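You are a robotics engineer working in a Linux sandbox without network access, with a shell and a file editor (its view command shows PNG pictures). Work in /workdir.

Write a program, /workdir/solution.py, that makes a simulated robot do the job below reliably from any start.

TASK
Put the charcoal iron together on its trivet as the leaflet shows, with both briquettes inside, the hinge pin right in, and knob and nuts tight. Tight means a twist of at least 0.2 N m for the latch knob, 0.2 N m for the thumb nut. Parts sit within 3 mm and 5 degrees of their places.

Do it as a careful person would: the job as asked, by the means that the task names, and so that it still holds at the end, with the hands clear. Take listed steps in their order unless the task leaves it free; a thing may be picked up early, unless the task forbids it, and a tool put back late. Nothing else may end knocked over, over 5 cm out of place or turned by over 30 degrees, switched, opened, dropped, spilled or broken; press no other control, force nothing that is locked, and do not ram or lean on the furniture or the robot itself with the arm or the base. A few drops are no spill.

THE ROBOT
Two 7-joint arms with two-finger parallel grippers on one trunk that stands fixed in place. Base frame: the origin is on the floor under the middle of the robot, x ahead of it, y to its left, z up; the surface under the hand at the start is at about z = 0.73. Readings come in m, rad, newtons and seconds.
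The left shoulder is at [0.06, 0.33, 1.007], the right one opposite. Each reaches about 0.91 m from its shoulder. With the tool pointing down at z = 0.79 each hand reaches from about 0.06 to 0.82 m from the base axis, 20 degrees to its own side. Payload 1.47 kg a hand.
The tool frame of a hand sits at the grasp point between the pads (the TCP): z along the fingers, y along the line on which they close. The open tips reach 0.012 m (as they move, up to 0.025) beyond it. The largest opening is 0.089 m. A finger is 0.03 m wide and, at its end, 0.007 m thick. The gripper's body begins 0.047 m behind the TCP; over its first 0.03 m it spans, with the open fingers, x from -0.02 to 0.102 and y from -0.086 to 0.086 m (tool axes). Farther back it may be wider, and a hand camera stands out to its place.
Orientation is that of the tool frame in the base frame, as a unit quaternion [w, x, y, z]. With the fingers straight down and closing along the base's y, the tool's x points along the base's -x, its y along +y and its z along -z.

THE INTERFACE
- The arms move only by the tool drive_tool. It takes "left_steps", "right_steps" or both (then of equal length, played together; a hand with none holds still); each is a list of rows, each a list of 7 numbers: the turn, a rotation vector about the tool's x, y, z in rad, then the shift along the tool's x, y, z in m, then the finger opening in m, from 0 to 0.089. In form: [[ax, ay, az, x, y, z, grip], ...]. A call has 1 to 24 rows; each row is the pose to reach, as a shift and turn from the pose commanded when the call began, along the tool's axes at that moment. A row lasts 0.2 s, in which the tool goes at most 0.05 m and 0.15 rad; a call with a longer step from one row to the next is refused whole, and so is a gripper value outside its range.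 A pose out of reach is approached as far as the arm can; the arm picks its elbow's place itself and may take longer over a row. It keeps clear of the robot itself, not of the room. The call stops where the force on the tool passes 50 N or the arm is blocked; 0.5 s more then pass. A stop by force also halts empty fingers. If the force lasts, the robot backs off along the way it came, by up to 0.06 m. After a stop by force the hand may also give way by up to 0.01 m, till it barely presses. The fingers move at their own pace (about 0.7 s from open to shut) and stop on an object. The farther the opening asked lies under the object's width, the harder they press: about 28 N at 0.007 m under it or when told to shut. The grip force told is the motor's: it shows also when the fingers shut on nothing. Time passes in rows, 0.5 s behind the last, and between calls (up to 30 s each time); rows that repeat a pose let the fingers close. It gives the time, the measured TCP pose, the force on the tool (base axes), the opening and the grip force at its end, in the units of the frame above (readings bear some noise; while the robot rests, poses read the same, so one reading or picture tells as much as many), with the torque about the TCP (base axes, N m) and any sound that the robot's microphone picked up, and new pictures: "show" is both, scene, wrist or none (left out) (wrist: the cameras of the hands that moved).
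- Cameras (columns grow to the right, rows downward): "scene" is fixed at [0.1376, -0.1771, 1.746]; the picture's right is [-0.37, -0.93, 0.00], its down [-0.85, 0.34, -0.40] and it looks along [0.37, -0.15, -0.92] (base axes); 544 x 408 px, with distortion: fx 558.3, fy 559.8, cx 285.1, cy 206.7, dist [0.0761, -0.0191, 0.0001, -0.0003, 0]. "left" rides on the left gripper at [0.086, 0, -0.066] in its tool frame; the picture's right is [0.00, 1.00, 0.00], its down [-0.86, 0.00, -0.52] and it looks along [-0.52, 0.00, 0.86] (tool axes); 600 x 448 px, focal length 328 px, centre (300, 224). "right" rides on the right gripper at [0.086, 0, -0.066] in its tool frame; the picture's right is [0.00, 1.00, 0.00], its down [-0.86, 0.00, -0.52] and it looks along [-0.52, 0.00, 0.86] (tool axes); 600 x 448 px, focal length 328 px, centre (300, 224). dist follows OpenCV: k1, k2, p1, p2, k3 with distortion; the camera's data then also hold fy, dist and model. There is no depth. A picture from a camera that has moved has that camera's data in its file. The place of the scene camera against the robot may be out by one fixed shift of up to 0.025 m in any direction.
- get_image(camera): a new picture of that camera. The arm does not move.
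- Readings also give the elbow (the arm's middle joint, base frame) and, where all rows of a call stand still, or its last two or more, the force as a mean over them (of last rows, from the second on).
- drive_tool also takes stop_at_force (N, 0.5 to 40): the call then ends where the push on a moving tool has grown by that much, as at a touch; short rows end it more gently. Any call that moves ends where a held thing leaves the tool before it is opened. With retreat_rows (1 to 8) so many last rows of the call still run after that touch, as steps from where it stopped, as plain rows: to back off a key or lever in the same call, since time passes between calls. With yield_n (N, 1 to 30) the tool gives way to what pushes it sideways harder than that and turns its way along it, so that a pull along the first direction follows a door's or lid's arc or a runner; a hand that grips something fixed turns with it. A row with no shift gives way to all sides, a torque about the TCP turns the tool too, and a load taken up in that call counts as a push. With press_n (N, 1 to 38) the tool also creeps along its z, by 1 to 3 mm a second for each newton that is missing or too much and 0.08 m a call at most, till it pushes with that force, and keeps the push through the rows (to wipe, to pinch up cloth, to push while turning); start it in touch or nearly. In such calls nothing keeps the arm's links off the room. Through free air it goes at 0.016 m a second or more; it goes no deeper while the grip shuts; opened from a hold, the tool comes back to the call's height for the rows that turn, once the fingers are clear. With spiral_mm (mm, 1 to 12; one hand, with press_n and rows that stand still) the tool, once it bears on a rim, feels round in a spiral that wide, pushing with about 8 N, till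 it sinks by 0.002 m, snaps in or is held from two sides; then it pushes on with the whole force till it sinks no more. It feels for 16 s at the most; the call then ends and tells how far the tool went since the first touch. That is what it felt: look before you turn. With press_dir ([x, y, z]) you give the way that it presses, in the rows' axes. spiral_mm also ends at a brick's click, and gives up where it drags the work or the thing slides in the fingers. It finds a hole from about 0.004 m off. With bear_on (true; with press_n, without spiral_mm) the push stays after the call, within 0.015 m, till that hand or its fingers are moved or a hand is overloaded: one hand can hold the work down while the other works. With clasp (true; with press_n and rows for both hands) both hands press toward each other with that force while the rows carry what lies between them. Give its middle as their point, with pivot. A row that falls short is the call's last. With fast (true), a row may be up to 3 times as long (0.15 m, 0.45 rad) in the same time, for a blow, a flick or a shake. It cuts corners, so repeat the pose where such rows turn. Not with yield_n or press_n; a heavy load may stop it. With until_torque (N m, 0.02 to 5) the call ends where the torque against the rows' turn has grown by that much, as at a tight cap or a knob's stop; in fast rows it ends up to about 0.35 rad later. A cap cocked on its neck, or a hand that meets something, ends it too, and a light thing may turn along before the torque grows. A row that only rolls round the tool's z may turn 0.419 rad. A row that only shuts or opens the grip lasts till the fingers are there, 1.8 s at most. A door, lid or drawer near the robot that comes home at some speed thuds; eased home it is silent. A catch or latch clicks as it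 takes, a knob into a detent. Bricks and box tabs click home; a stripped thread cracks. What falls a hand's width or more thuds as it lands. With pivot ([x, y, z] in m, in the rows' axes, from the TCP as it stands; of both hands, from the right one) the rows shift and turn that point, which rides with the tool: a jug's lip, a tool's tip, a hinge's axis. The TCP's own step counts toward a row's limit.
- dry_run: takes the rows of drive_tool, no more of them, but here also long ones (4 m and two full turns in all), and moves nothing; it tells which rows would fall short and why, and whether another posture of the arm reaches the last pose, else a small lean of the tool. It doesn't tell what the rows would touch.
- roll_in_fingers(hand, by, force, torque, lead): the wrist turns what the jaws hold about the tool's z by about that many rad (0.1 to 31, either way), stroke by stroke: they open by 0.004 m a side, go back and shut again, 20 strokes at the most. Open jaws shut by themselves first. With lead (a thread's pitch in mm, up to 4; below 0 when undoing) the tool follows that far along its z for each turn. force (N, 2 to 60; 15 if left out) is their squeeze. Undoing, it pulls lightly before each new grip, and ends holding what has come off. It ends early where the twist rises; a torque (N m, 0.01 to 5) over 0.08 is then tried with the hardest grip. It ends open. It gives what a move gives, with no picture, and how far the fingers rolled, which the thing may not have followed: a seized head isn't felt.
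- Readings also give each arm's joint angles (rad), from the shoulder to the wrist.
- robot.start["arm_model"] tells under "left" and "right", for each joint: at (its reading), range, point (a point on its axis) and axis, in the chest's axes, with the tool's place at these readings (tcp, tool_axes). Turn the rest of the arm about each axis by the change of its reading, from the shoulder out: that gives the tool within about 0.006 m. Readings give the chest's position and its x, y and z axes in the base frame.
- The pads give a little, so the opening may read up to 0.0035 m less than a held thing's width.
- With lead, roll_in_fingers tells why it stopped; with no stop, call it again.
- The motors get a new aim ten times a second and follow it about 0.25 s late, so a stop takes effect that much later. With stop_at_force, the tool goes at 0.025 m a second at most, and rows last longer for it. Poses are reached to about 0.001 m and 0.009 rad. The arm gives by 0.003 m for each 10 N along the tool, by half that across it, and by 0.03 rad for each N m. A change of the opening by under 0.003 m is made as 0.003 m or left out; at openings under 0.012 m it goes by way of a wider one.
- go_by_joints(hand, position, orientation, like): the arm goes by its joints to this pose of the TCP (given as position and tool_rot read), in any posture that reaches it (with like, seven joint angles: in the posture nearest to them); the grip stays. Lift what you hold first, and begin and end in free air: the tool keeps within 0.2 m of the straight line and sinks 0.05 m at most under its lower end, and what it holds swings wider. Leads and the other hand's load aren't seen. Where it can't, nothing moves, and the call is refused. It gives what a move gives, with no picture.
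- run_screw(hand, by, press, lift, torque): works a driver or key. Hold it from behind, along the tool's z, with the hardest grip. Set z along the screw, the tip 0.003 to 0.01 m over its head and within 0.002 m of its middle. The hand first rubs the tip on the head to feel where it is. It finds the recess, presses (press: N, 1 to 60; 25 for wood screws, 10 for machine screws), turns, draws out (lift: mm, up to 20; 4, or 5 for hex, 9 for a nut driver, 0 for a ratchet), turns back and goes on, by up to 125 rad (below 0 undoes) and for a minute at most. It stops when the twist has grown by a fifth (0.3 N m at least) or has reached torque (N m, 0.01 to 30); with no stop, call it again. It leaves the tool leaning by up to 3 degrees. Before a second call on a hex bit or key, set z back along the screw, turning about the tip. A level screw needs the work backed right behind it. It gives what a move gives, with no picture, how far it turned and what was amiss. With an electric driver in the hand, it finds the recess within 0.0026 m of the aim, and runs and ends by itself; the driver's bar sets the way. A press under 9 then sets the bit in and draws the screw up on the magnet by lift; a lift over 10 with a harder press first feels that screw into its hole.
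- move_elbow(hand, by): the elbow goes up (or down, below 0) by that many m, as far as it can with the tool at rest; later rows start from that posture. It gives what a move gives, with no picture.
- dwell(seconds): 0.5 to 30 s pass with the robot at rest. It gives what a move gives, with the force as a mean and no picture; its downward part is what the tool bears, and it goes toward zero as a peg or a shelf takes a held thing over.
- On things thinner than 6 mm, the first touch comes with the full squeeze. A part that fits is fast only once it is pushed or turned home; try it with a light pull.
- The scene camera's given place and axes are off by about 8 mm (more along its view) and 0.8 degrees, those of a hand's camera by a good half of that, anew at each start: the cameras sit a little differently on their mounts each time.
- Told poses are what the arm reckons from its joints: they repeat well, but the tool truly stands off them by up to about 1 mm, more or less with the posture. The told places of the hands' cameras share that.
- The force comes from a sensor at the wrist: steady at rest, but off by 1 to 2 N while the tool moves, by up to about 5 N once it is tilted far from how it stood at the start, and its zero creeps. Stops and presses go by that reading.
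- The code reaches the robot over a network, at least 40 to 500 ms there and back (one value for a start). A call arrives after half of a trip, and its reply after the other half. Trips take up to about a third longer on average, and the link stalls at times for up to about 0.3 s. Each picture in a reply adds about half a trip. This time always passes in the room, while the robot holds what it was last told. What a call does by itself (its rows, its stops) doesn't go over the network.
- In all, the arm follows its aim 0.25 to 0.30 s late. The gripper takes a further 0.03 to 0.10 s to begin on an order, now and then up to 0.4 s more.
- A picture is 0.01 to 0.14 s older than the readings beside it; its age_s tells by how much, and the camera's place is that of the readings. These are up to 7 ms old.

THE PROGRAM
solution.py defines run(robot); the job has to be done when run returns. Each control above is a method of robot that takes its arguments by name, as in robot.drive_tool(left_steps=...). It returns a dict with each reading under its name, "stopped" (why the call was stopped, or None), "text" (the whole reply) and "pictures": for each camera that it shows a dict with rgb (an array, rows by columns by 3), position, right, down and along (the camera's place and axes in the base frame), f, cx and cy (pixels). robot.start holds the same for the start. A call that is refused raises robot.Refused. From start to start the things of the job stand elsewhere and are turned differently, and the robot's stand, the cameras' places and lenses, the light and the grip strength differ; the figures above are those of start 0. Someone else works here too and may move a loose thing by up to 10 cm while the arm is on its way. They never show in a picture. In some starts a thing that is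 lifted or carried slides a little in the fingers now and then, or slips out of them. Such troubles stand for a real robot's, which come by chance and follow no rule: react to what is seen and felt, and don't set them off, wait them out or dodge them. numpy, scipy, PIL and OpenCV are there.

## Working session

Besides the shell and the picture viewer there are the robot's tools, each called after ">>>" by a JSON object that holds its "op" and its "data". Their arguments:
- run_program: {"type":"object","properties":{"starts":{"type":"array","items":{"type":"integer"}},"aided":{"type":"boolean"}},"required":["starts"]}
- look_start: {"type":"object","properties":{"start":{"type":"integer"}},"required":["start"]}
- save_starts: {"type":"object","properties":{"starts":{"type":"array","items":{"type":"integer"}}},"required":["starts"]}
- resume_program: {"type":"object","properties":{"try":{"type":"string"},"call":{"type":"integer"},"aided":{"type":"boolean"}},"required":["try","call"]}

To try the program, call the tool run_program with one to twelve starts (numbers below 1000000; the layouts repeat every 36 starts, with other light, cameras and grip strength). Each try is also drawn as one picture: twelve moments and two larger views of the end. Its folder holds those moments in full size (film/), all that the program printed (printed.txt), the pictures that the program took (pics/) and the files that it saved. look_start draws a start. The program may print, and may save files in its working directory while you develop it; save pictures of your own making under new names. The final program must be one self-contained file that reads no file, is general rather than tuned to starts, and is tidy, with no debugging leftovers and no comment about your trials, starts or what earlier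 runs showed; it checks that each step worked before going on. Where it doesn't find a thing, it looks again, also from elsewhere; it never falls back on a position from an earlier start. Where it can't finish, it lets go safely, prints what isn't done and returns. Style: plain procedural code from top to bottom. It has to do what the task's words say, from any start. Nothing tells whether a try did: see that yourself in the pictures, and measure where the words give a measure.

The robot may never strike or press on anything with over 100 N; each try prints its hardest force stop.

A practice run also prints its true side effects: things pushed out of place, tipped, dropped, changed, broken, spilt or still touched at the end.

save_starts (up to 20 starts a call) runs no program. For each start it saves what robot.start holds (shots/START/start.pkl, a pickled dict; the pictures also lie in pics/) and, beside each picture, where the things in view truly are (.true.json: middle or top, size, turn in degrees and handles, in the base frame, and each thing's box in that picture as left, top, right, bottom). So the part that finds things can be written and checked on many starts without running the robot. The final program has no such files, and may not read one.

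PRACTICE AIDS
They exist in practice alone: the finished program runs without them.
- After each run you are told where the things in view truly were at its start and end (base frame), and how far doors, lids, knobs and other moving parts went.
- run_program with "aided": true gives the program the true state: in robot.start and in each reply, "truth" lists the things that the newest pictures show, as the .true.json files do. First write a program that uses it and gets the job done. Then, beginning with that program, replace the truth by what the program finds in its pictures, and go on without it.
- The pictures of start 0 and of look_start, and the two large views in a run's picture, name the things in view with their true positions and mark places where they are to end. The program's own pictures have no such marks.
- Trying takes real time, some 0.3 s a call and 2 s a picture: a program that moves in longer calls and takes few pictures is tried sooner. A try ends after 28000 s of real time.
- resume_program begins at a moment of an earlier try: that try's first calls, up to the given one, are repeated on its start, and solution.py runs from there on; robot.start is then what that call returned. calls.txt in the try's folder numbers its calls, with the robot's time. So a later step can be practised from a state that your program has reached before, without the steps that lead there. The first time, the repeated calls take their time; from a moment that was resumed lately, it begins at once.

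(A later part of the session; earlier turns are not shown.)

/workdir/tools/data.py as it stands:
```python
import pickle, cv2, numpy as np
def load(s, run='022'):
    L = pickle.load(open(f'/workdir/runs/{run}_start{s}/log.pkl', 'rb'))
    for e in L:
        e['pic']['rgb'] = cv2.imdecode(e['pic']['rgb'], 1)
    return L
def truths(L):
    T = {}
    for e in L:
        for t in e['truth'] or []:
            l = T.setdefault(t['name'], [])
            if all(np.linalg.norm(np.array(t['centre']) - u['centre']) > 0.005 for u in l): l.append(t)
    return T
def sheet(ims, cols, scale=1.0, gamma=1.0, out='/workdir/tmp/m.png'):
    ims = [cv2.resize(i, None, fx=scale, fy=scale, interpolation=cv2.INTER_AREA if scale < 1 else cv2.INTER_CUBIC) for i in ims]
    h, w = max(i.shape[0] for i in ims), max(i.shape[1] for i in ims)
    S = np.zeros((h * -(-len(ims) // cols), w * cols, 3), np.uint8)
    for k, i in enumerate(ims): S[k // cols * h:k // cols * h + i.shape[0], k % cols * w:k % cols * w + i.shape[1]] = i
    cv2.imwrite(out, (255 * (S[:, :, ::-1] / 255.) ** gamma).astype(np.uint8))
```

View /workdir/tmp/m.png

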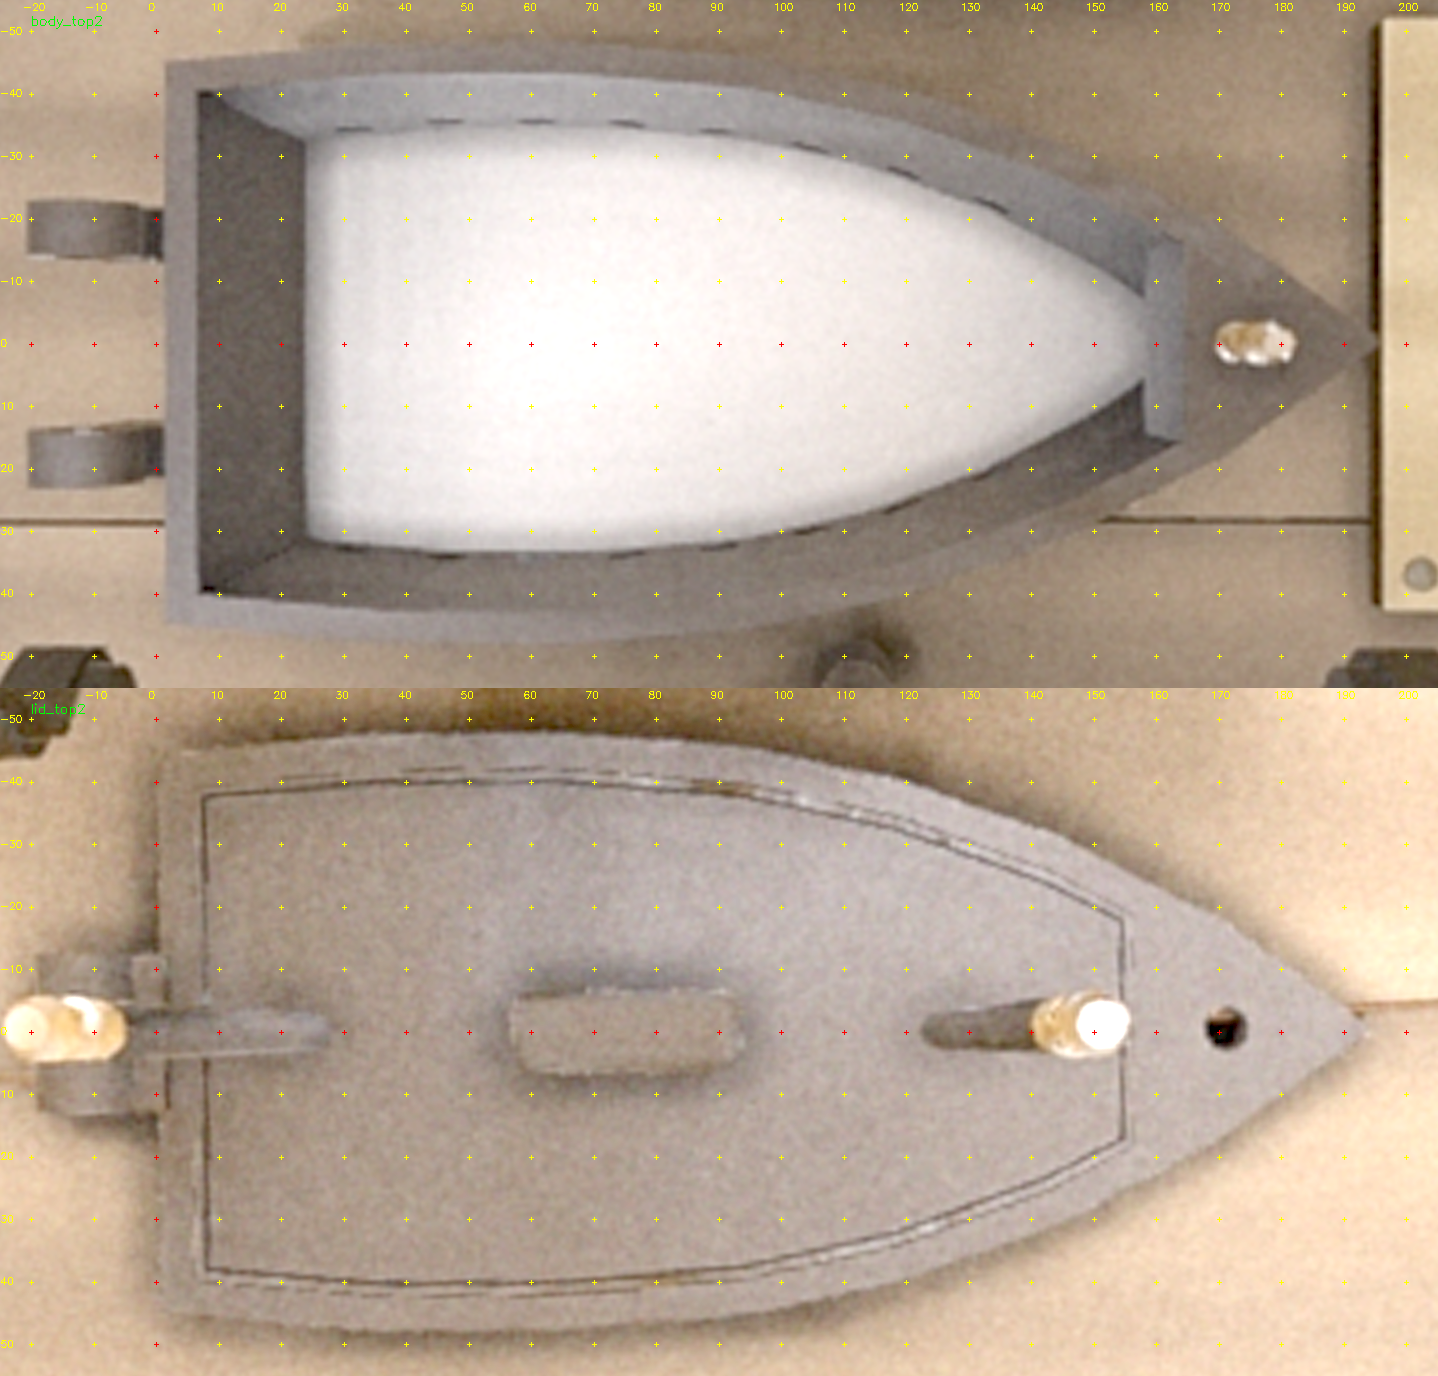

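```bash
mkdir -p /workdir/src && cd /workdir && cat > src/1_geometry.py <<'EOF'
"""Puts the charcoal iron together with the right arm and its hand camera.

Lengths are in mm and angles in degrees; a pose is a 4 x 4 matrix.
"""
import cv2
import numpy as np
from scipy.spatial.transform import Rotation

STATE = {}
UP = np.array([0.0, 0.0, 1.0])


# ------------------------------------------------------------------ geometry

def pose_of(position=(0, 0, 0), turn=(0, 0, 0)):
    pose = np.eye(4)
    pose[:3, :3] = Rotation.from_rotvec(np.radians(turn)).as_matrix()
    pose[:3, 3] = position
    return pose


def moved(x=0.0, y=0.0, z=0.0):
    return pose_of((x, y, z))


def turned(x=0.0, y=0.0, z=0.0):
    return pose_of(turn=(x, y, z))


def inverse(pose):
    return np.linalg.inv(pose)


def apply(pose, points):
    return np.asarray(points, float) @ pose[:3, :3].T + pose[:3, 3]


def turn_of(pose):
    return np.degrees(Rotation.from_matrix(pose[:3, :3]).as_rotvec())


def length(vectors):
    return np.linalg.norm(vectors, axis=-1)


def unit(vectors):
    return vectors / (length(vectors)[..., None] + 1e-12)


def heading(vector):
    return np.degrees(np.arctan2(vector[1], vector[0]))


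def wrap(angle, period=360.0):
    return (angle + period / 2) % period - period / 2


def tilt_of(pose):
    return np.degrees(np.arccos(np.clip(pose[2, 2], -1, 1)))


# ------------------------------------------------------------------ shapes

def ring(radius, z, corners=16, x=0.0):
    angles = (np.arange(corners) + 0.5) * 2 * np.pi / corners
    return np.c_[x + radius * np.cos(angles), radius * np.sin(angles), np.full(corners, float(z))]


def lathe(profile, corners=16, x=0.0):
    return np.array([ring(radius, z, corners, x) for radius, z in profile])


def outline(stations, z):
    """A convex outline, symmetric about x, from (x, half width) pairs."""
    side = [(x, -half, z) for x, half in stations]
    return np.array(side + [(x, -y, z) for x, y, _ in side[::-1] if y], float)


def block(xs, ys, zs):
    return np.array([[(xs[0], ys[0], z), (xs[1], ys[0], z), (xs[1], ys[1], z), (xs[0], ys[1], z)] for z in zs], float)


def shape_of(lofts, spacing):
    """Edge samples and convex pieces of a thing given as stacks of rings; a lone ring is a mark on a face."""
    edges, pieces = [], []
    for rings in lofts:
        rings = np.array(rings, float, ndmin=3)
        onward = np.roll(rings, -1, axis=1)
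        axis = unit(np.cross(rings[0], onward[0]).sum(axis=0))
        sides = unit(np.cross(onward[1:] - rings[:-1], rings[1:] - onward[:-1]))
        cap = np.broadcast_to(axis, rings[:1].shape)
        faces = np.concatenate([-cap, sides, cap])
        edges.append(np.stack([rings, onward, faces[:-1], faces[1:]], axis=2).reshape(-1, 4, 3))
        edges.append(np.stack([rings[:-1], rings[1:], np.roll(sides, 1, axis=1), sides], axis=2).reshape(-1, 4, 3))
        for low, high, normals in zip(rings[:-1], rings[1:], sides):
            if (high[0] - low[0]) @ axis > 0.1:
                normals, anchors = np.vstack([normals, -axis, axis]), np.vstack([low, low[0], high[0]])
                pieces.append((np.c_[normals, -(normals * anchors).sum(axis=1)], np.vstack([low, high])))
    first, last, one, other = np.concatenate(edges).transpose(1, 0, 2)
    counts = np.round(length(last - first) / spacing + 0.3).astype(int)
    owner = np.repeat(np.arange(len(counts)), counts)
    share = np.concatenate([(np.arange(count) + 0.5) / count for count in counts if count])
    return dict(points=first[owner] + share[:, None] * (last - first)[owner], tangents=unit(last - first)[owner],
                one=one[owner], other=other[owner], corners=[corners for _, corners in pieces],
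                planes=np.vstack([planes for planes, _ in pieces]),
                starts=np.cumsum([0] + [len(planes) for planes, _ in pieces[:-1]]))


def hidden(shape, points, eye):
    """Which of the points the shape hides from the eye, all in the shape's frame."""
    normals, offsets = shape['planes'][:, :3], shape['planes'][:, 3]
    outside = points @ normals.T + offsets + 0.15
    rate = unit(eye - points) @ normals.T
    crossing = -outside / np.where(abs(rate) < 1e-9, 1e-9, rate)
    enter = np.maximum.reduceat(np.where(rate <= -1e-9, crossing, 0.0), shape['starts'], axis=1)
    leave = np.minimum.reduceat(np.where(rate > -1e-9, crossing, 1e9), shape['starts'], axis=1)
    return (np.maximum(enter, 0) < leave).any(axis=1)


def visible_edges(shape, eye):
    """Indices of the samples on outlines and creases that an eye in the shape's frame sees."""
    sight = eye - shape['points']
    one, other = (sight * shape['one']).sum(axis=1) > 0, (sight * shape['other']).sum(axis=1) > 0
    crease = (shape['one'] * shape['other']).sum(axis=1) < 0.7
    found = np.flatnonzero((one != other) | (one & crease))
    return found[~hidden(shape, shape['points'][found], eye)]


def distance_to(shape, points):
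    """Roughly how far the points lie outside the shape, in its frame."""
    outside = points @ shape['planes'][:, :3].T + shape['planes'][:, 3]
    return np.maximum.reduceat(outside, shape['starts'], axis=1).min(axis=1)
EOF
python3 - <<'EOF'
import sys; sys.path.insert(0,'tools')
from data import *
L=load(6)
ims=[L[i]['pic']['rgb'][230:448,40:300] for i in (3,4,5)]+[L[20]['pic']['rgb'][230:448,40:300]]
print([L[i]['w'] for i in (3,4,5,20)])
sheet(ims,2,3,0.5)
EOF
```

```text
[0.0888, 0.0596, 0.0296, 0.0396]
```

View /workdir/tmp/m.png

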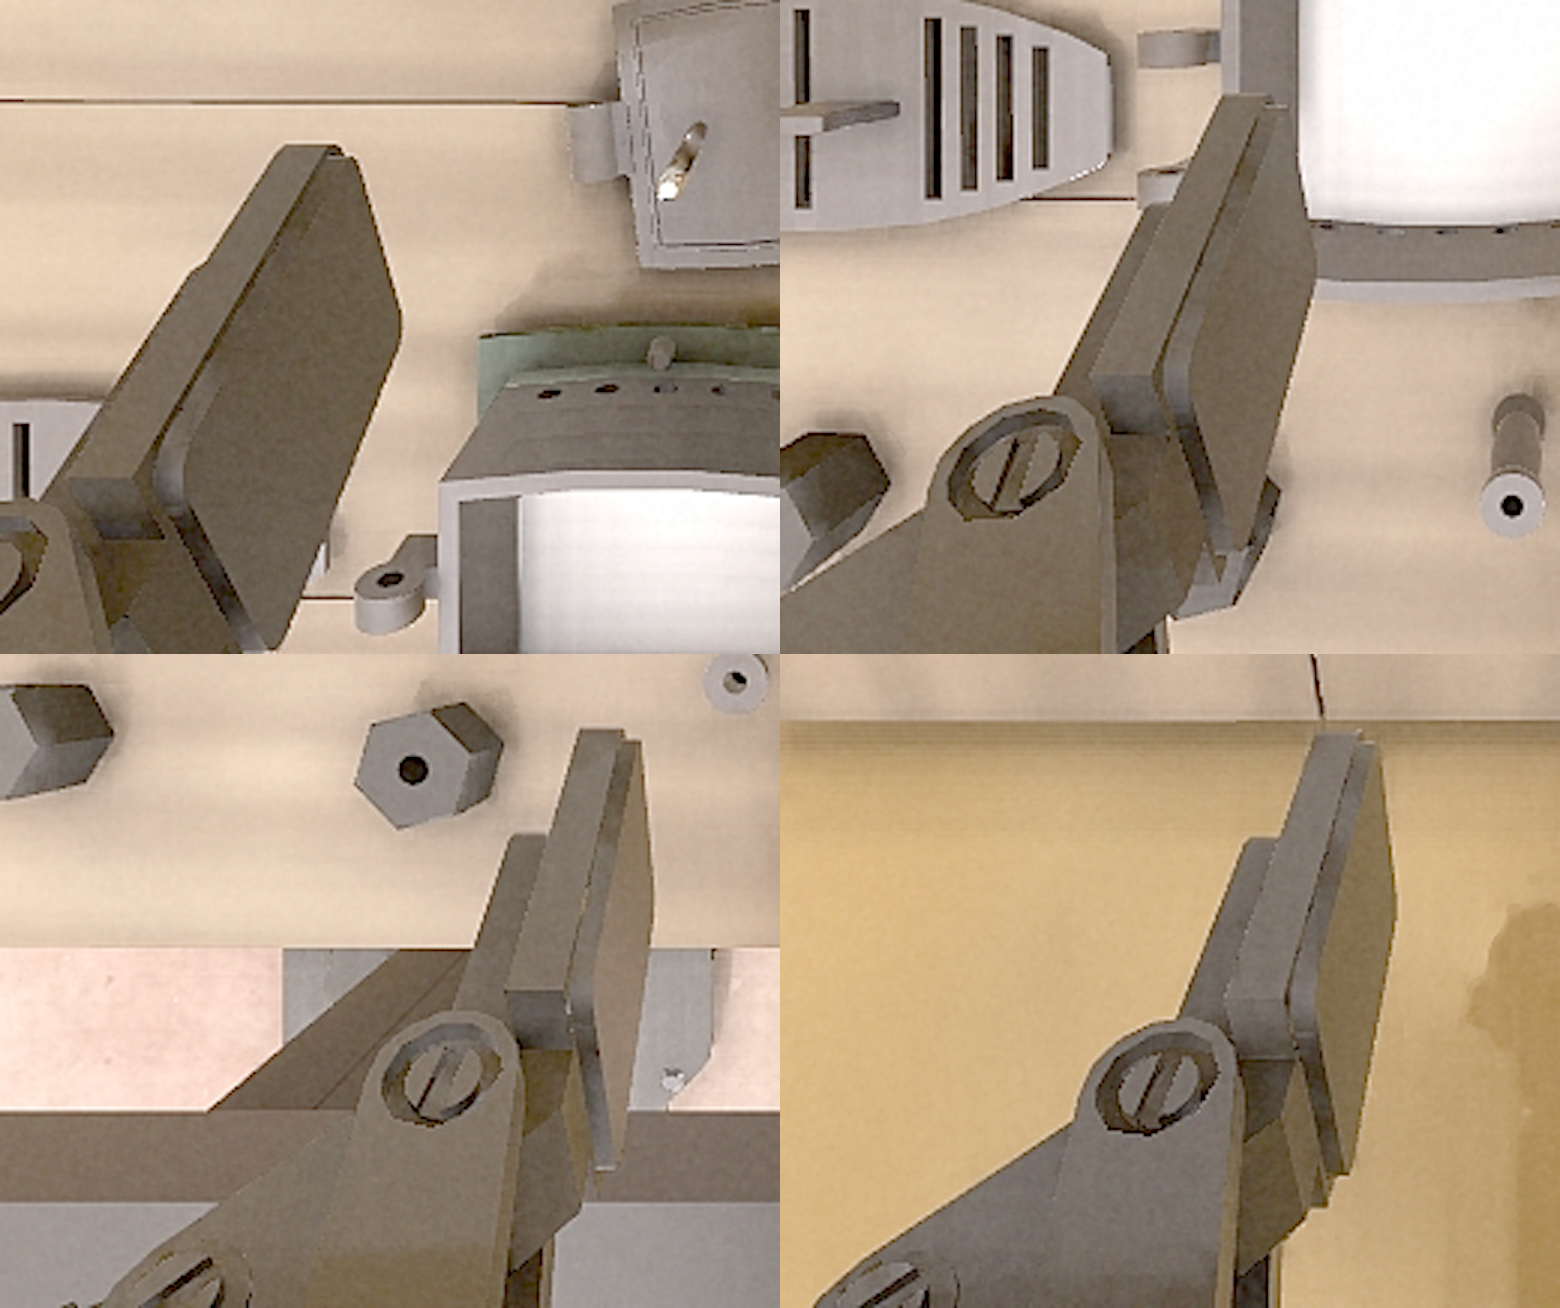

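```bash
cd /workdir && python3 - <<'EOF'
import sys; sys.path.insert(0,'tools')
from data import *
from scipy.spatial.transform import Rotation as Rot
np.set_printoptions(suppress=True, linewidth=150)
for s in (0,1,6,7):
    L=load(s); D=[];A=[]
    for e in L:
        p=e['pic']; tp,tR=e['pose']; R=np.array([p['right'],p['down'],p['along']]).T
        D.append((np.array(p['position'])-tp-tR@[0.086,0,-0.066])*1000)
        A.append(np.degrees(Rot.from_matrix(tR.T@R@Rot.from_rotvec([0,0,-np.pi/2]).as_matrix()).as_rotvec()))
    D=np.array(D);A=np.array(A)
    print(s,'survey',D[:12].mean(0).round(2),D[:12].std(0).round(2),'body',D[12:16].round(1).tolist(),'rot',A.mean(0).round(3),A.std(0).round(3))
EOF
```

```text
0 survey [ 0.62 -1.1  -0.12] [0.18 0.18 0.11] body [[0.8, -1.4, -0.1], [0.4, -1.6, -0.5], [0.5, -0.9, -0.3], [0.3, -1.0, -0.2]] rot [  0.019 -31.115   0.074] [0.037 0.043 0.049]
1 survey [ 1.11  0.45 -0.08] [0.18 0.2  0.14] body [[1.3, 0.6, -0.3], [0.8, -0.1, -0.3], [0.5, 0.9, -0.3], [1.3, 0.4, 0.1]] rot [  0.021 -31.16    0.058] [0.046 0.051 0.05 ]
6 survey [ 0.92 -0.99 -0.2 ] [0.16 0.18 0.18] body [[1.1, -0.8, -0.4], [0.8, -1.6, -0.4], [0.4, -0.5, -0.4], [0.9, -0.8, 0.0]] rot [ -0.015 -31.053   0.   ] [0.081 0.066 0.042]
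7 survey [ 1.17 -0.42 -0.01] [0.12 0.17 0.14] body [[1.3, -0.5, -0.1], [0.9, -0.6, -0.2], [0.8, 0.1, -0.1], [1.1, -0.2, 0.0]] rot [  0.036 -31.123  -0.038] [0.054 0.037 0.045]
```

```bash
cd /workdir && cat > src/3_vision.py <<'EOF'


# ------------------------------------------------------------------ fitting shapes to pictures

def view_of(picture, tool, width):
    """A picture with its edge strengths, in units of its grain."""
    rgb, lens = picture['rgb'], np.array([[picture['f'], 0, picture['cx'] - 0.5],
                                          [0, picture.get('fy', picture['f']), picture['cy'] - 0.5], [0, 0, 1]])
    if picture.get('dist') is not None:
        rgb = cv2.undistort(rgb, lens, np.array(picture['dist'], float))
    level = np.sqrt(rgb.astype(np.float32) + 10)
    channels = level @ np.float32([[0.33, 1.0, -0.5], [0.34, 0.0, 1.0], [0.33, -1.0, -0.5]])
    channels = np.dstack([cv2.GaussianBlur(channels[..., k], (0, 0), blur) for k, blur in enumerate((0.7, 1.1, 1.1))])
    across, down = (cv2.Scharr(channels, cv2.CV_32F, dx, 1 - dx) for dx in (1, 0))
    grain = np.maximum(np.median(np.hypot(across, down).reshape(-1, 3), axis=0), 0.6)
    grain = np.maximum(grain, 0.8 * grain[0])
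    across, down = across / grain, down / grain
    tensor = np.dstack([(across ** 2).sum(axis=2), (across * down).sum(axis=2), (down ** 2).sum(axis=2)])
    return dict(rgb=rgb, lens=lens, tensor=tensor, tool=tool, width=width, hand=hand_shape(width))


def pixels_of(view, points):
    """Where points in the camera's frame show."""
    scaled = points @ view['lens'].T
    return scaled[..., :2] / np.maximum(scaled[..., 2:], 1e-3)


def in_frame(view, pixels, border=4):
    return ((pixels > border) & (pixels < np.array(view['rgb'].shape[1::-1]) - border)).all(axis=-1)


def sighted(shape, view, in_camera):
    """The edge samples in sight, with their pixels and their normals in the picture."""
    found = visible_edges(shape, inverse(in_camera)[:3, 3])
    points = apply(in_camera, shape['points'][found])
    pixels = pixels_of(view, points)
    along = pixels_of(view, points + 0.1 * shape['tangents'][found] @ in_camera[:3, :3].T) - pixels
    keep = in_frame(view, pixels) & (points[:, 2] > 20) & (length(along) * points[:, 2] > 0.03 * view['lens'][0, 0])
    keep &= ~hidden(view['hand'], apply(STATE['mount'], points), STATE['mount'][:3, 3])
    for other, pose in view.get('blockers', ()):
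        if other is not shape:
            relative = inverse(pose) @ view['tool'] @ STATE['mount']
            keep &= ~hidden(other, apply(relative, points), relative[:3, 3])
    return found[keep], pixels[keep], unit(along[keep])[:, ::-1] * (1, -1)


def edge_profiles(view, pixels, normals, steps):
    """How much like an edge of the right direction the picture is, from 0 to 1, at steps along each normal."""
    spots = (pixels[:, None] + steps[:, None] * normals[:, None]).astype(np.float32)
    xx, xy, yy = cv2.remap(view['tensor'], spots, None, cv2.INTER_CUBIC).transpose(2, 0, 1)
    across = xx * normals[:, :1] ** 2 + 2 * xy * normals[:, :1] * normals[:, 1:] + yy * normals[:, 1:] ** 2
    strength = np.sqrt(np.maximum(across - 3 * (xx + yy - across), 0))
    return strength ** 2 / (strength ** 2 + 3 * strength + 6)


def align(pairs, placing, spread, sweeps=(1.0, 0.4), rounds=4):
    """Fit (shape, view) pairs to their pictures.

    placing(values) gives each pair's pose in its camera; spread is how far each value may be off.
    Returns the values and, for each pair, how well each sample in sight is borne out by an edge.
    """
    spread, random = np.array(spread, float), np.random.default_rng(0)
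    values = np.zeros(len(spread))
    for stage, sweep in enumerate((*sweeps, *[0] * rounds)):
        poses = placing(values * spread)
        nudged = [placing((values + 1e-3 * step) * spread) for step in np.eye(len(spread))]
        sights, slopes = [], []
        for k, (shape, view) in enumerate(pairs):
            found, pixels, normals = sighted(shape, view, poses[k])
            sights.append((view, pixels, normals))
            slopes.append(np.stack([((pixels_of(view, apply(other[k], shape['points'][found])) - pixels) * normals).sum(axis=1)
                                    for other in nudged], axis=1) / 1e-3)
        slopes = np.vstack(slopes)
        if len(slopes) < 8:
            return values * spread, [np.zeros(0) for _ in pairs]
        wander = sweep * np.median(length(slopes))
        steps = np.arange(-2 * min(round(4 + 4 * wander), 60), 2 * min(round(4 + 4 * wander), 60) + 1) / 2
        profiles = np.vstack([edge_profiles(*sight, steps) for sight in sights if len(sight[1])]).astype(np.float32)
        if sweep:
            values = values + best_shift(profiles, slopes, values, sweep, wander, random)
            continue
        offsets, weights = nearest_edges(profiles, steps, 1.5 if stage == len(sweeps) else 1.0)
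        change = np.zeros(len(spread))
        for _ in range(4):
            trust = weights / (1 + ((offsets - slopes @ change) / 0.6) ** 2) / (1 + len(slopes) / 200)
            change = np.linalg.solve(slopes.T * trust @ slopes + 0.1 * np.eye(len(spread)), slopes.T @ (trust * offsets) - 0.1 * values)
        values = values + change
    borne = weights * np.exp(-((offsets - slopes @ change) / 1.2) ** 2)
    return values * spread, np.split(borne, np.cumsum([len(pixels) for _, pixels, _ in sights])[:-1])


def best_shift(profiles, slopes, values, sweep, wander, random):
    """The change of the values that lays the most samples on edges, by ever finer random search."""
    rows = random.permutation(len(slopes))[:300]
    profiles = profiles[rows] - 0.7 * cv2.blur(profiles[rows], (25, 1))
    best, middle = np.zeros((1, len(values))), profiles.shape[1] // 2
    for share in (1.0, 0.35, 0.12):
        smooth = cv2.GaussianBlur(profiles, (0, 0), max(0.5 * share * wander, 1.0), sigmaY=0.01)
        tries = np.vstack([best, best[random.integers(len(best), size=2500)] + share * sweep * random.normal(size=(2500, len(values)))])
        cells = np.clip(np.rint(2 * tries @ slopes[rows].T).astype(int) + middle, 0, 2 * middle)
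        scores = smooth[np.arange(len(rows)), cells].mean(axis=1) - 0.002 * ((values + tries) ** 2).sum(axis=1)
        best = tries[np.argsort(-scores)[:25]]
    return best[0]


def nearest_edges(profiles, steps, tolerance):
    before, here, after = profiles[:, :-2], profiles[:, 1:-1], profiles[:, 2:]
    peaks = np.where((here >= before) & (here > after), here, 0)
    pick = np.arange(len(profiles)), (peaks * np.exp(-0.25 * (steps[1:-1] / tolerance) ** 2)).argmax(axis=1)
    bend = np.minimum(before[pick] - 2 * here[pick] + after[pick], -1e-6)
    return steps[1:-1][pick[1]] + np.clip(0.25 * (before[pick] - after[pick]) / bend, -0.25, 0.25), peaks[pick]


def fit(name, pose, views, spread, about=np.eye(4), **options):
    """Refine a part's pose in the room; spread is its doubt along and round the axes of the frame about."""
    shape = SHAPES[name]
    pivot = moved(*apply(pose, shape['points'].mean(axis=0))) @ pose_of(turn=turn_of(about))
    cameras, rest = [inverse(view['tool'] @ STATE['mount']) for view in views], inverse(pivot) @ pose

    def changed(values):
        return pivot @ pose_of(values[:3], values[3:]) @ rest

    values, borne = align([(shape, view) for view in views], lambda values: [camera @ changed(values) for camera in cameras],
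                          spread, **options)
    return changed(values), borne
EOF
cat > dev/shapes0.py <<'EOF'
P0 = dict(
  o0=45, o1=47.5, o2=48, o3=45.5, o4=39.5, o5=29.5, o6=17, nose=194, rim=72, wall=4.5, deck=163, floor=12, lugx=-11, lugz=75, lugr=9, lug0=13.2, lug1=23, studx=171, studr=3, studz=89, lughole=3.3,
  lidtop=11, lidlow=6, rod0=25, rod1=125, rodr=3, rodz=106, thr=90, thrr=3, tab0=58, tab1=92, taby=6, tabz=29, holer=3.3, knr=8, kny=12.5, knz=9, gin=7.5, gend=154.5,
  gx0=-73.5, gx1=74, g0=38.5, g1=41, g2=40.5, g3=38.5, g4=33, g5=25, g6=18, gtop=11, s0=-63.3, s1=16.2, sw=2.5, sa=32, sb=33, sc=33, sd=33, se=30, sf=27.3, sg=24.3, sh=20.5, gt0=-20, gt1=6, gty=3, gtz=48,
  br=20, bh=36, bhole=4.7,
  hl=68, hw=14, hh=26, hr=5, hhole=3.5, hx=50, hend=2,
  phr=9.2, phl=18, pr=3, pl=65, pcone=58, ptip=1,
  kb=9.5, k0=4, k1=16, kr=13.6, kin=11.5, kd=9, kd1=20, kneck=4, kballr=5.5, kballz=26,
  nr=13.4, nh=14, nhole=2.75,
  qr=9.2, qh=56, qf=4, qn=7, qb=8, qhole=3.4,
  padx=14, pady=2, padz0=-37, padz1=0, platex=15, platey=7, platez0=-37, platez1=0.0, ribx=7, riby=13, ribz=-13)
def lofts(p):
    g = type('o', (), p)
    st = list(zip((0, 30, 60, 92, 120, 146, 170, g.nose), (g.o0, g.o1, g.o2, g.o3, g.o4, g.o5, g.o6, 0)))
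    def inset(by, end):
        side = np.array(st, float); d = unit(np.diff(side, axis=0)); n = np.c_[d[:, 1], -d[:, 0]]
        m = unit(n[1:] + n[:-1]); m = m / (m * n[1:]).sum(1)[:, None]
        inner = np.vstack([side[0] + by * n[0], side[1:-1] + by * m, side[-1] + by * n[-1]])
        xs = [by, *[x for x in inner[1:, 0] if x < end - 2], end]
        return list(zip(xs, np.interp(xs, *inner.T)))
    def barrel(r, y0, y1, z): return apply(moved(g.lugx, 0, z) @ turned(x=-90), lathe([(r, y0), (r, y1)][:1 if y0 == y1 else 2]))
    rim = inset(g.wall, g.deck)
    hw, hh, hr = g.hw, g.hh, g.hr
    sec = np.array([(sy * (hw - hr) + hr * np.cos(a), hh / 2 + sz * (hh / 2 - hr) + hr * np.sin(a)) for k, (sy, sz) in enumerate(((1, 1), (-1, 1), (-1, -1), (1, -1))) for a in np.radians(90 * k + np.array([0, 30, 60, 90]))])
    mid = np.array([0, hh / 2])
    star = lambda z: np.array([ring(g.kr, z, 6)[k] for k in range(6)])
    return dict(
        body=[[outline(st, 0), outline(st, g.rim)], outline(rim, g.rim), lathe([(g.studr, g.rim), (g.studr, g.studz)], 12, g.studx),
              barrel(g.lugr, g.lug0, g.lug1, g.lugz), barrel(g.lugr, -g.lug1, -g.lug0, g.lugz)] + [barrel(g.lughole, y, y, g.lugz) for y in (-g.lug1, -g.lug0, g.lug0, g.lug1)],
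        lid=[[outline(st, g.lidlow), outline(st, g.lidtop)], ring(g.holer, g.lidtop, 12, g.studx), barrel(g.knr, -g.kny, g.kny, g.knz),
             block((g.tab0, g.tab1), (-g.taby, g.taby), (g.lidtop, g.tabz))] + [lathe([(g.rodr, g.lidtop), (g.rodr, g.rodz)], 12, x) for x in (g.rod0, g.rod1)],
        grate=[[outline(list(zip((g.gx0, -35, -10, 15, 42, 60, g.gx1), (g.g0, g.g1, g.g2, g.g3, g.g4, g.g5, g.g6))), z) for z in (0 + 5, g.gtop)], block((g.gt0, g.gt1), (-g.gty, g.gty), (g.gtop, g.gtz))]
              + [block((x - g.sw, x + g.sw), (-h, h), (g.gtop,)) for x, h in zip([g.s0 + 12 * k for k in range(4)] + [g.s1 + 12 * k for k in range(4)], (g.sa, g.sb, g.sc, g.sd, g.se, g.sf, g.sg, g.sh))],
        briquette=[lathe([(g.br, 0), (g.br, g.bh)], 6), ring(g.bhole, g.bh, 12), ring(g.bhole, 0, 12)],
        handle=[[np.c_[np.full(16, x), mid + (sec - mid) * s] for x, s in ((-g.hl, 0.85), (-g.hl + g.hend, 1), (g.hl - g.hend, 1), (g.hl, 0.85))]] + [ring(g.hhole, z, 12, x) for x in (-g.hx, g.hx) for z in (0, hh)],
        pin=[apply(turned(y=90), r) for r in (lathe([(g.phr, -g.phl), (g.phr, 0)], 6), lathe([(g.pr, 0), (g.pr, g.pcone - g.phl), (g.ptip, g.pl - g.phl)], 12))],
        knob=[lathe([(g.kb, 0), (g.kb, g.k0)]), lathe([(g.kr, g.k0), (g.kr, g.k1)], 6), lathe([(g.kd, g.k1), (g.kneck, g.kd1)]),
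              lathe([(g.kballr * np.cos(a), g.kballz + g.kballr * np.sin(a)) for a in np.radians([-60, -30, 0, 30, 60, 80])])],
        nut=[lathe([(g.nr, 0), (g.nr, g.nh)], 24), ring(g.nhole, g.nh, 12), ring(g.nhole, 0, 12)],
        pillar=[lathe([(g.qr, 0), (g.qr, g.qf)]), lathe([(g.qn, g.qf), (g.qb, g.qh / 2), (g.qn, g.qh - g.qf)]), lathe([(g.qr, g.qh - g.qf), (g.qr, g.qh)]), ring(g.qhole, g.qh, 12), ring(g.qhole, 0, 12)],
        finger=[block((-g.padx, g.padx), (0, g.pady), (g.padz0, g.padz1)), block((-g.platex, g.platex), (g.pady, g.platey), (g.platez0, g.platez1)), block((-g.ribx, g.ribx), (g.platey, g.riby), (-45, g.ribz))])
SPACING = dict(body=4, lid=4, grate=4, briquette=2.5, handle=2.5, pin=1.5, knob=1.5, nut=1.5, pillar=2, finger=2)
def build(p, only=None): return {k: shape_of(v, SPACING[k]) for k, v in lofts(p).items() if only is None or k in only}
SHAPES = build(P0)
def finger_reach(width): return np.sqrt(55 ** 2 - (width / 2 - 9) ** 2) - 30
def finger_poses(width): return [turned(z=a) @ moved(0, width / 2, finger_reach(width)) for a in (0, 180)]
def hand_shape(width):
    f = [block((-15, 15), (0.5, 7), (-37, -0.5)), block((-7, 7), (7, 13), (-45, -14)), [block((-19, 19), (4, 42), (-75,))[0], block((-19, 19), (4, 21), (-39,))[0]]]
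    return shape_of([apply(p, l) for p in finger_poses(width) for l in f], 6)
STATE['mount'] = moved(86, 0, -66) @ turned(y=-31.12) @ turned(z=90)
EOF
cat > tools/env.py <<'EOF'
import sys, pickle, time; sys.path.insert(0, '/workdir/tools')
from data import *
for f in ('src/1_geometry.py', 'dev/shapes0.py', 'src/3_vision.py'): exec(open('/workdir/' + f).read())
np.set_printoptions(suppress=True, linewidth=170, precision=2)
NOMINAL = STATE['mount'].copy()
NAMES = {'charcoal iron body': 'body', 'iron lid': 'lid', 'fire grate': 'grate', 'charcoal briquette': 'briquette', 'wooden handle': 'handle', 'hinge pin': 'pin', 'latch knob': 'knob', 'thumb nut': 'nut', 'handle pillar': 'pillar'}
MID = dict(body=(86.5, 0, 44.5), lid=(86.5, 0, 53), grate=(0, 0, 24), briquette=(0, 0, 18), handle=(0, 0, 13), pin=(14.5, 0, 0), knob=(0, 0, 15.5), nut=(0, 0, 7), pillar=(0, 0, 28))
def true_pose(t):
    n = NAMES[t['name']]
    return moved(*(np.array(t['centre']) * 1000)) @ turned(z=t['yaw'] + (90 if n == 'pin' else 0)) @ moved(*(-np.array(MID[n])))
def mkview(e, camrot=True):
    tp, tR = e['pose']; T = np.eye(4); T[:3, :3] = tR; T[:3, 3] = np.array(tp) * 1000
    p = e['pic']
    if camrot: T[:3, :3] = np.array([p['right'], p['down'], p['along']]).T @ NOMINAL[:3, :3].T
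    T = pose_of(T[:3, 3], turn_of(T))
    v = view_of(p, T, e['w'] * 1000); v['tag'] = e.get('tag'); return v
def overlay(view, items, scale=3, crop=True, gamma=0.7, pad=15):
    im = cv2.resize((255 * (view['rgb'] / 255.) ** gamma).astype(np.uint8), None, fx=scale, fy=scale, interpolation=cv2.INTER_CUBIC); allp = []
    for shape, cam in items:
        f, px, n = sighted(shape, view, cam); allp.append(px)
        for p in px: cv2.circle(im, tuple(np.rint(((p + 0.5) * scale - 0.5) * 4).astype(int)), 3, (0, 255, 0), -1, cv2.LINE_AA, 2)
    allp = np.vstack(allp)
    if crop and len(allp):
        a, b = np.maximum(allp.min(0) - pad, 0).astype(int) * scale, (allp.max(0) + pad).astype(int) * scale
        im = im[a[1]:b[1], a[0]:b[0]]
    return im
def incam(view, pose): return inverse(view['tool'] @ STATE['mount']) @ pose
EOF
python3 - <<'EOF'
exec(open('/workdir/tools/env.py').read())
print({k:len(v['points']) for k,v in SHAPES.items()})
L=load(0); T=truths(L)
t0=time.time(); V=[mkview(e) for e in L]; print(time.time()-t0)
ims=[]
for name,ts in T.items():
    if name not in NAMES: continue
    n=NAMES[name]; p=true_pose(ts[0])
    vs=[v for v in V if v['tag']==(name if n!='body' else 'body')][:1]
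    t0=time.time()
    q,b=fit(n,p,vs,[3,3,0.5,0.1,0.1,2])
    print(n,(q-p)[:3,3],turn_of(q@inverse(p)),[(len(x),x.mean().round(2)) for x in b],'%.2f s'%(time.time()-t0))
    im=overlay(vs[0],[(SHAPES[n],incam(vs[0],q))],4)
    s=min(520/im.shape[1],420/im.shape[0]); ims.append(cv2.resize(im,None,fx=s,fy=s,interpolation=cv2.INTER_AREA))
sheet(ims,3)
EOF
```

```text
{'body': 951, 'lid': 1136, 'grate': 592, 'briquette': 210, 'handle': 1116, 'pin': 564, 'knob': 748, 'nut': 408, 'pillar': 696, 'finger': 388}
1.0198404788970947
grate [ 0.2  -1.21  3.35] [-0.    0.1  -0.12] [(453, np.float64(0.69))] 0.08 s
briquette [-0.73 -1.54 -0.29] [-0.01  0.1  -0.29] [(143, np.float64(0.57))] 0.03 s
lid [1.78 0.67 2.13] [ 0.07 -0.03  0.34] [(279, np.float64(0.45))] 0.05 s
pin [ 1.31 -0.04 -0.2 ] [ 0.01 -0.02  0.07] [(154, np.float64(0.53))] 0.03 s
pillar [1.5  0.6  1.53] [ 0.11 -0.07  0.67] [(159, np.float64(0.36))] 0.03 s
handle [ 2.19  0.11 -0.47] [ 0.07 -0.    0.5 ] [(181, np.float64(0.65))] 0.03 s
knob [-1.38 -0.46  0.11] [ 0.02 -0.02  0.76] [(187, np.float64(0.21))] 0.03 s
nut [ 1.64  0.86 -0.02] [ 0.   -0.02 -0.5 ] [(137, np.float64(0.6))] 0.02 s
body [-0.31  0.25  2.36] [-0.1  -0.16  0.36] [(452, np.float64(0.5))] 0.05 s
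```

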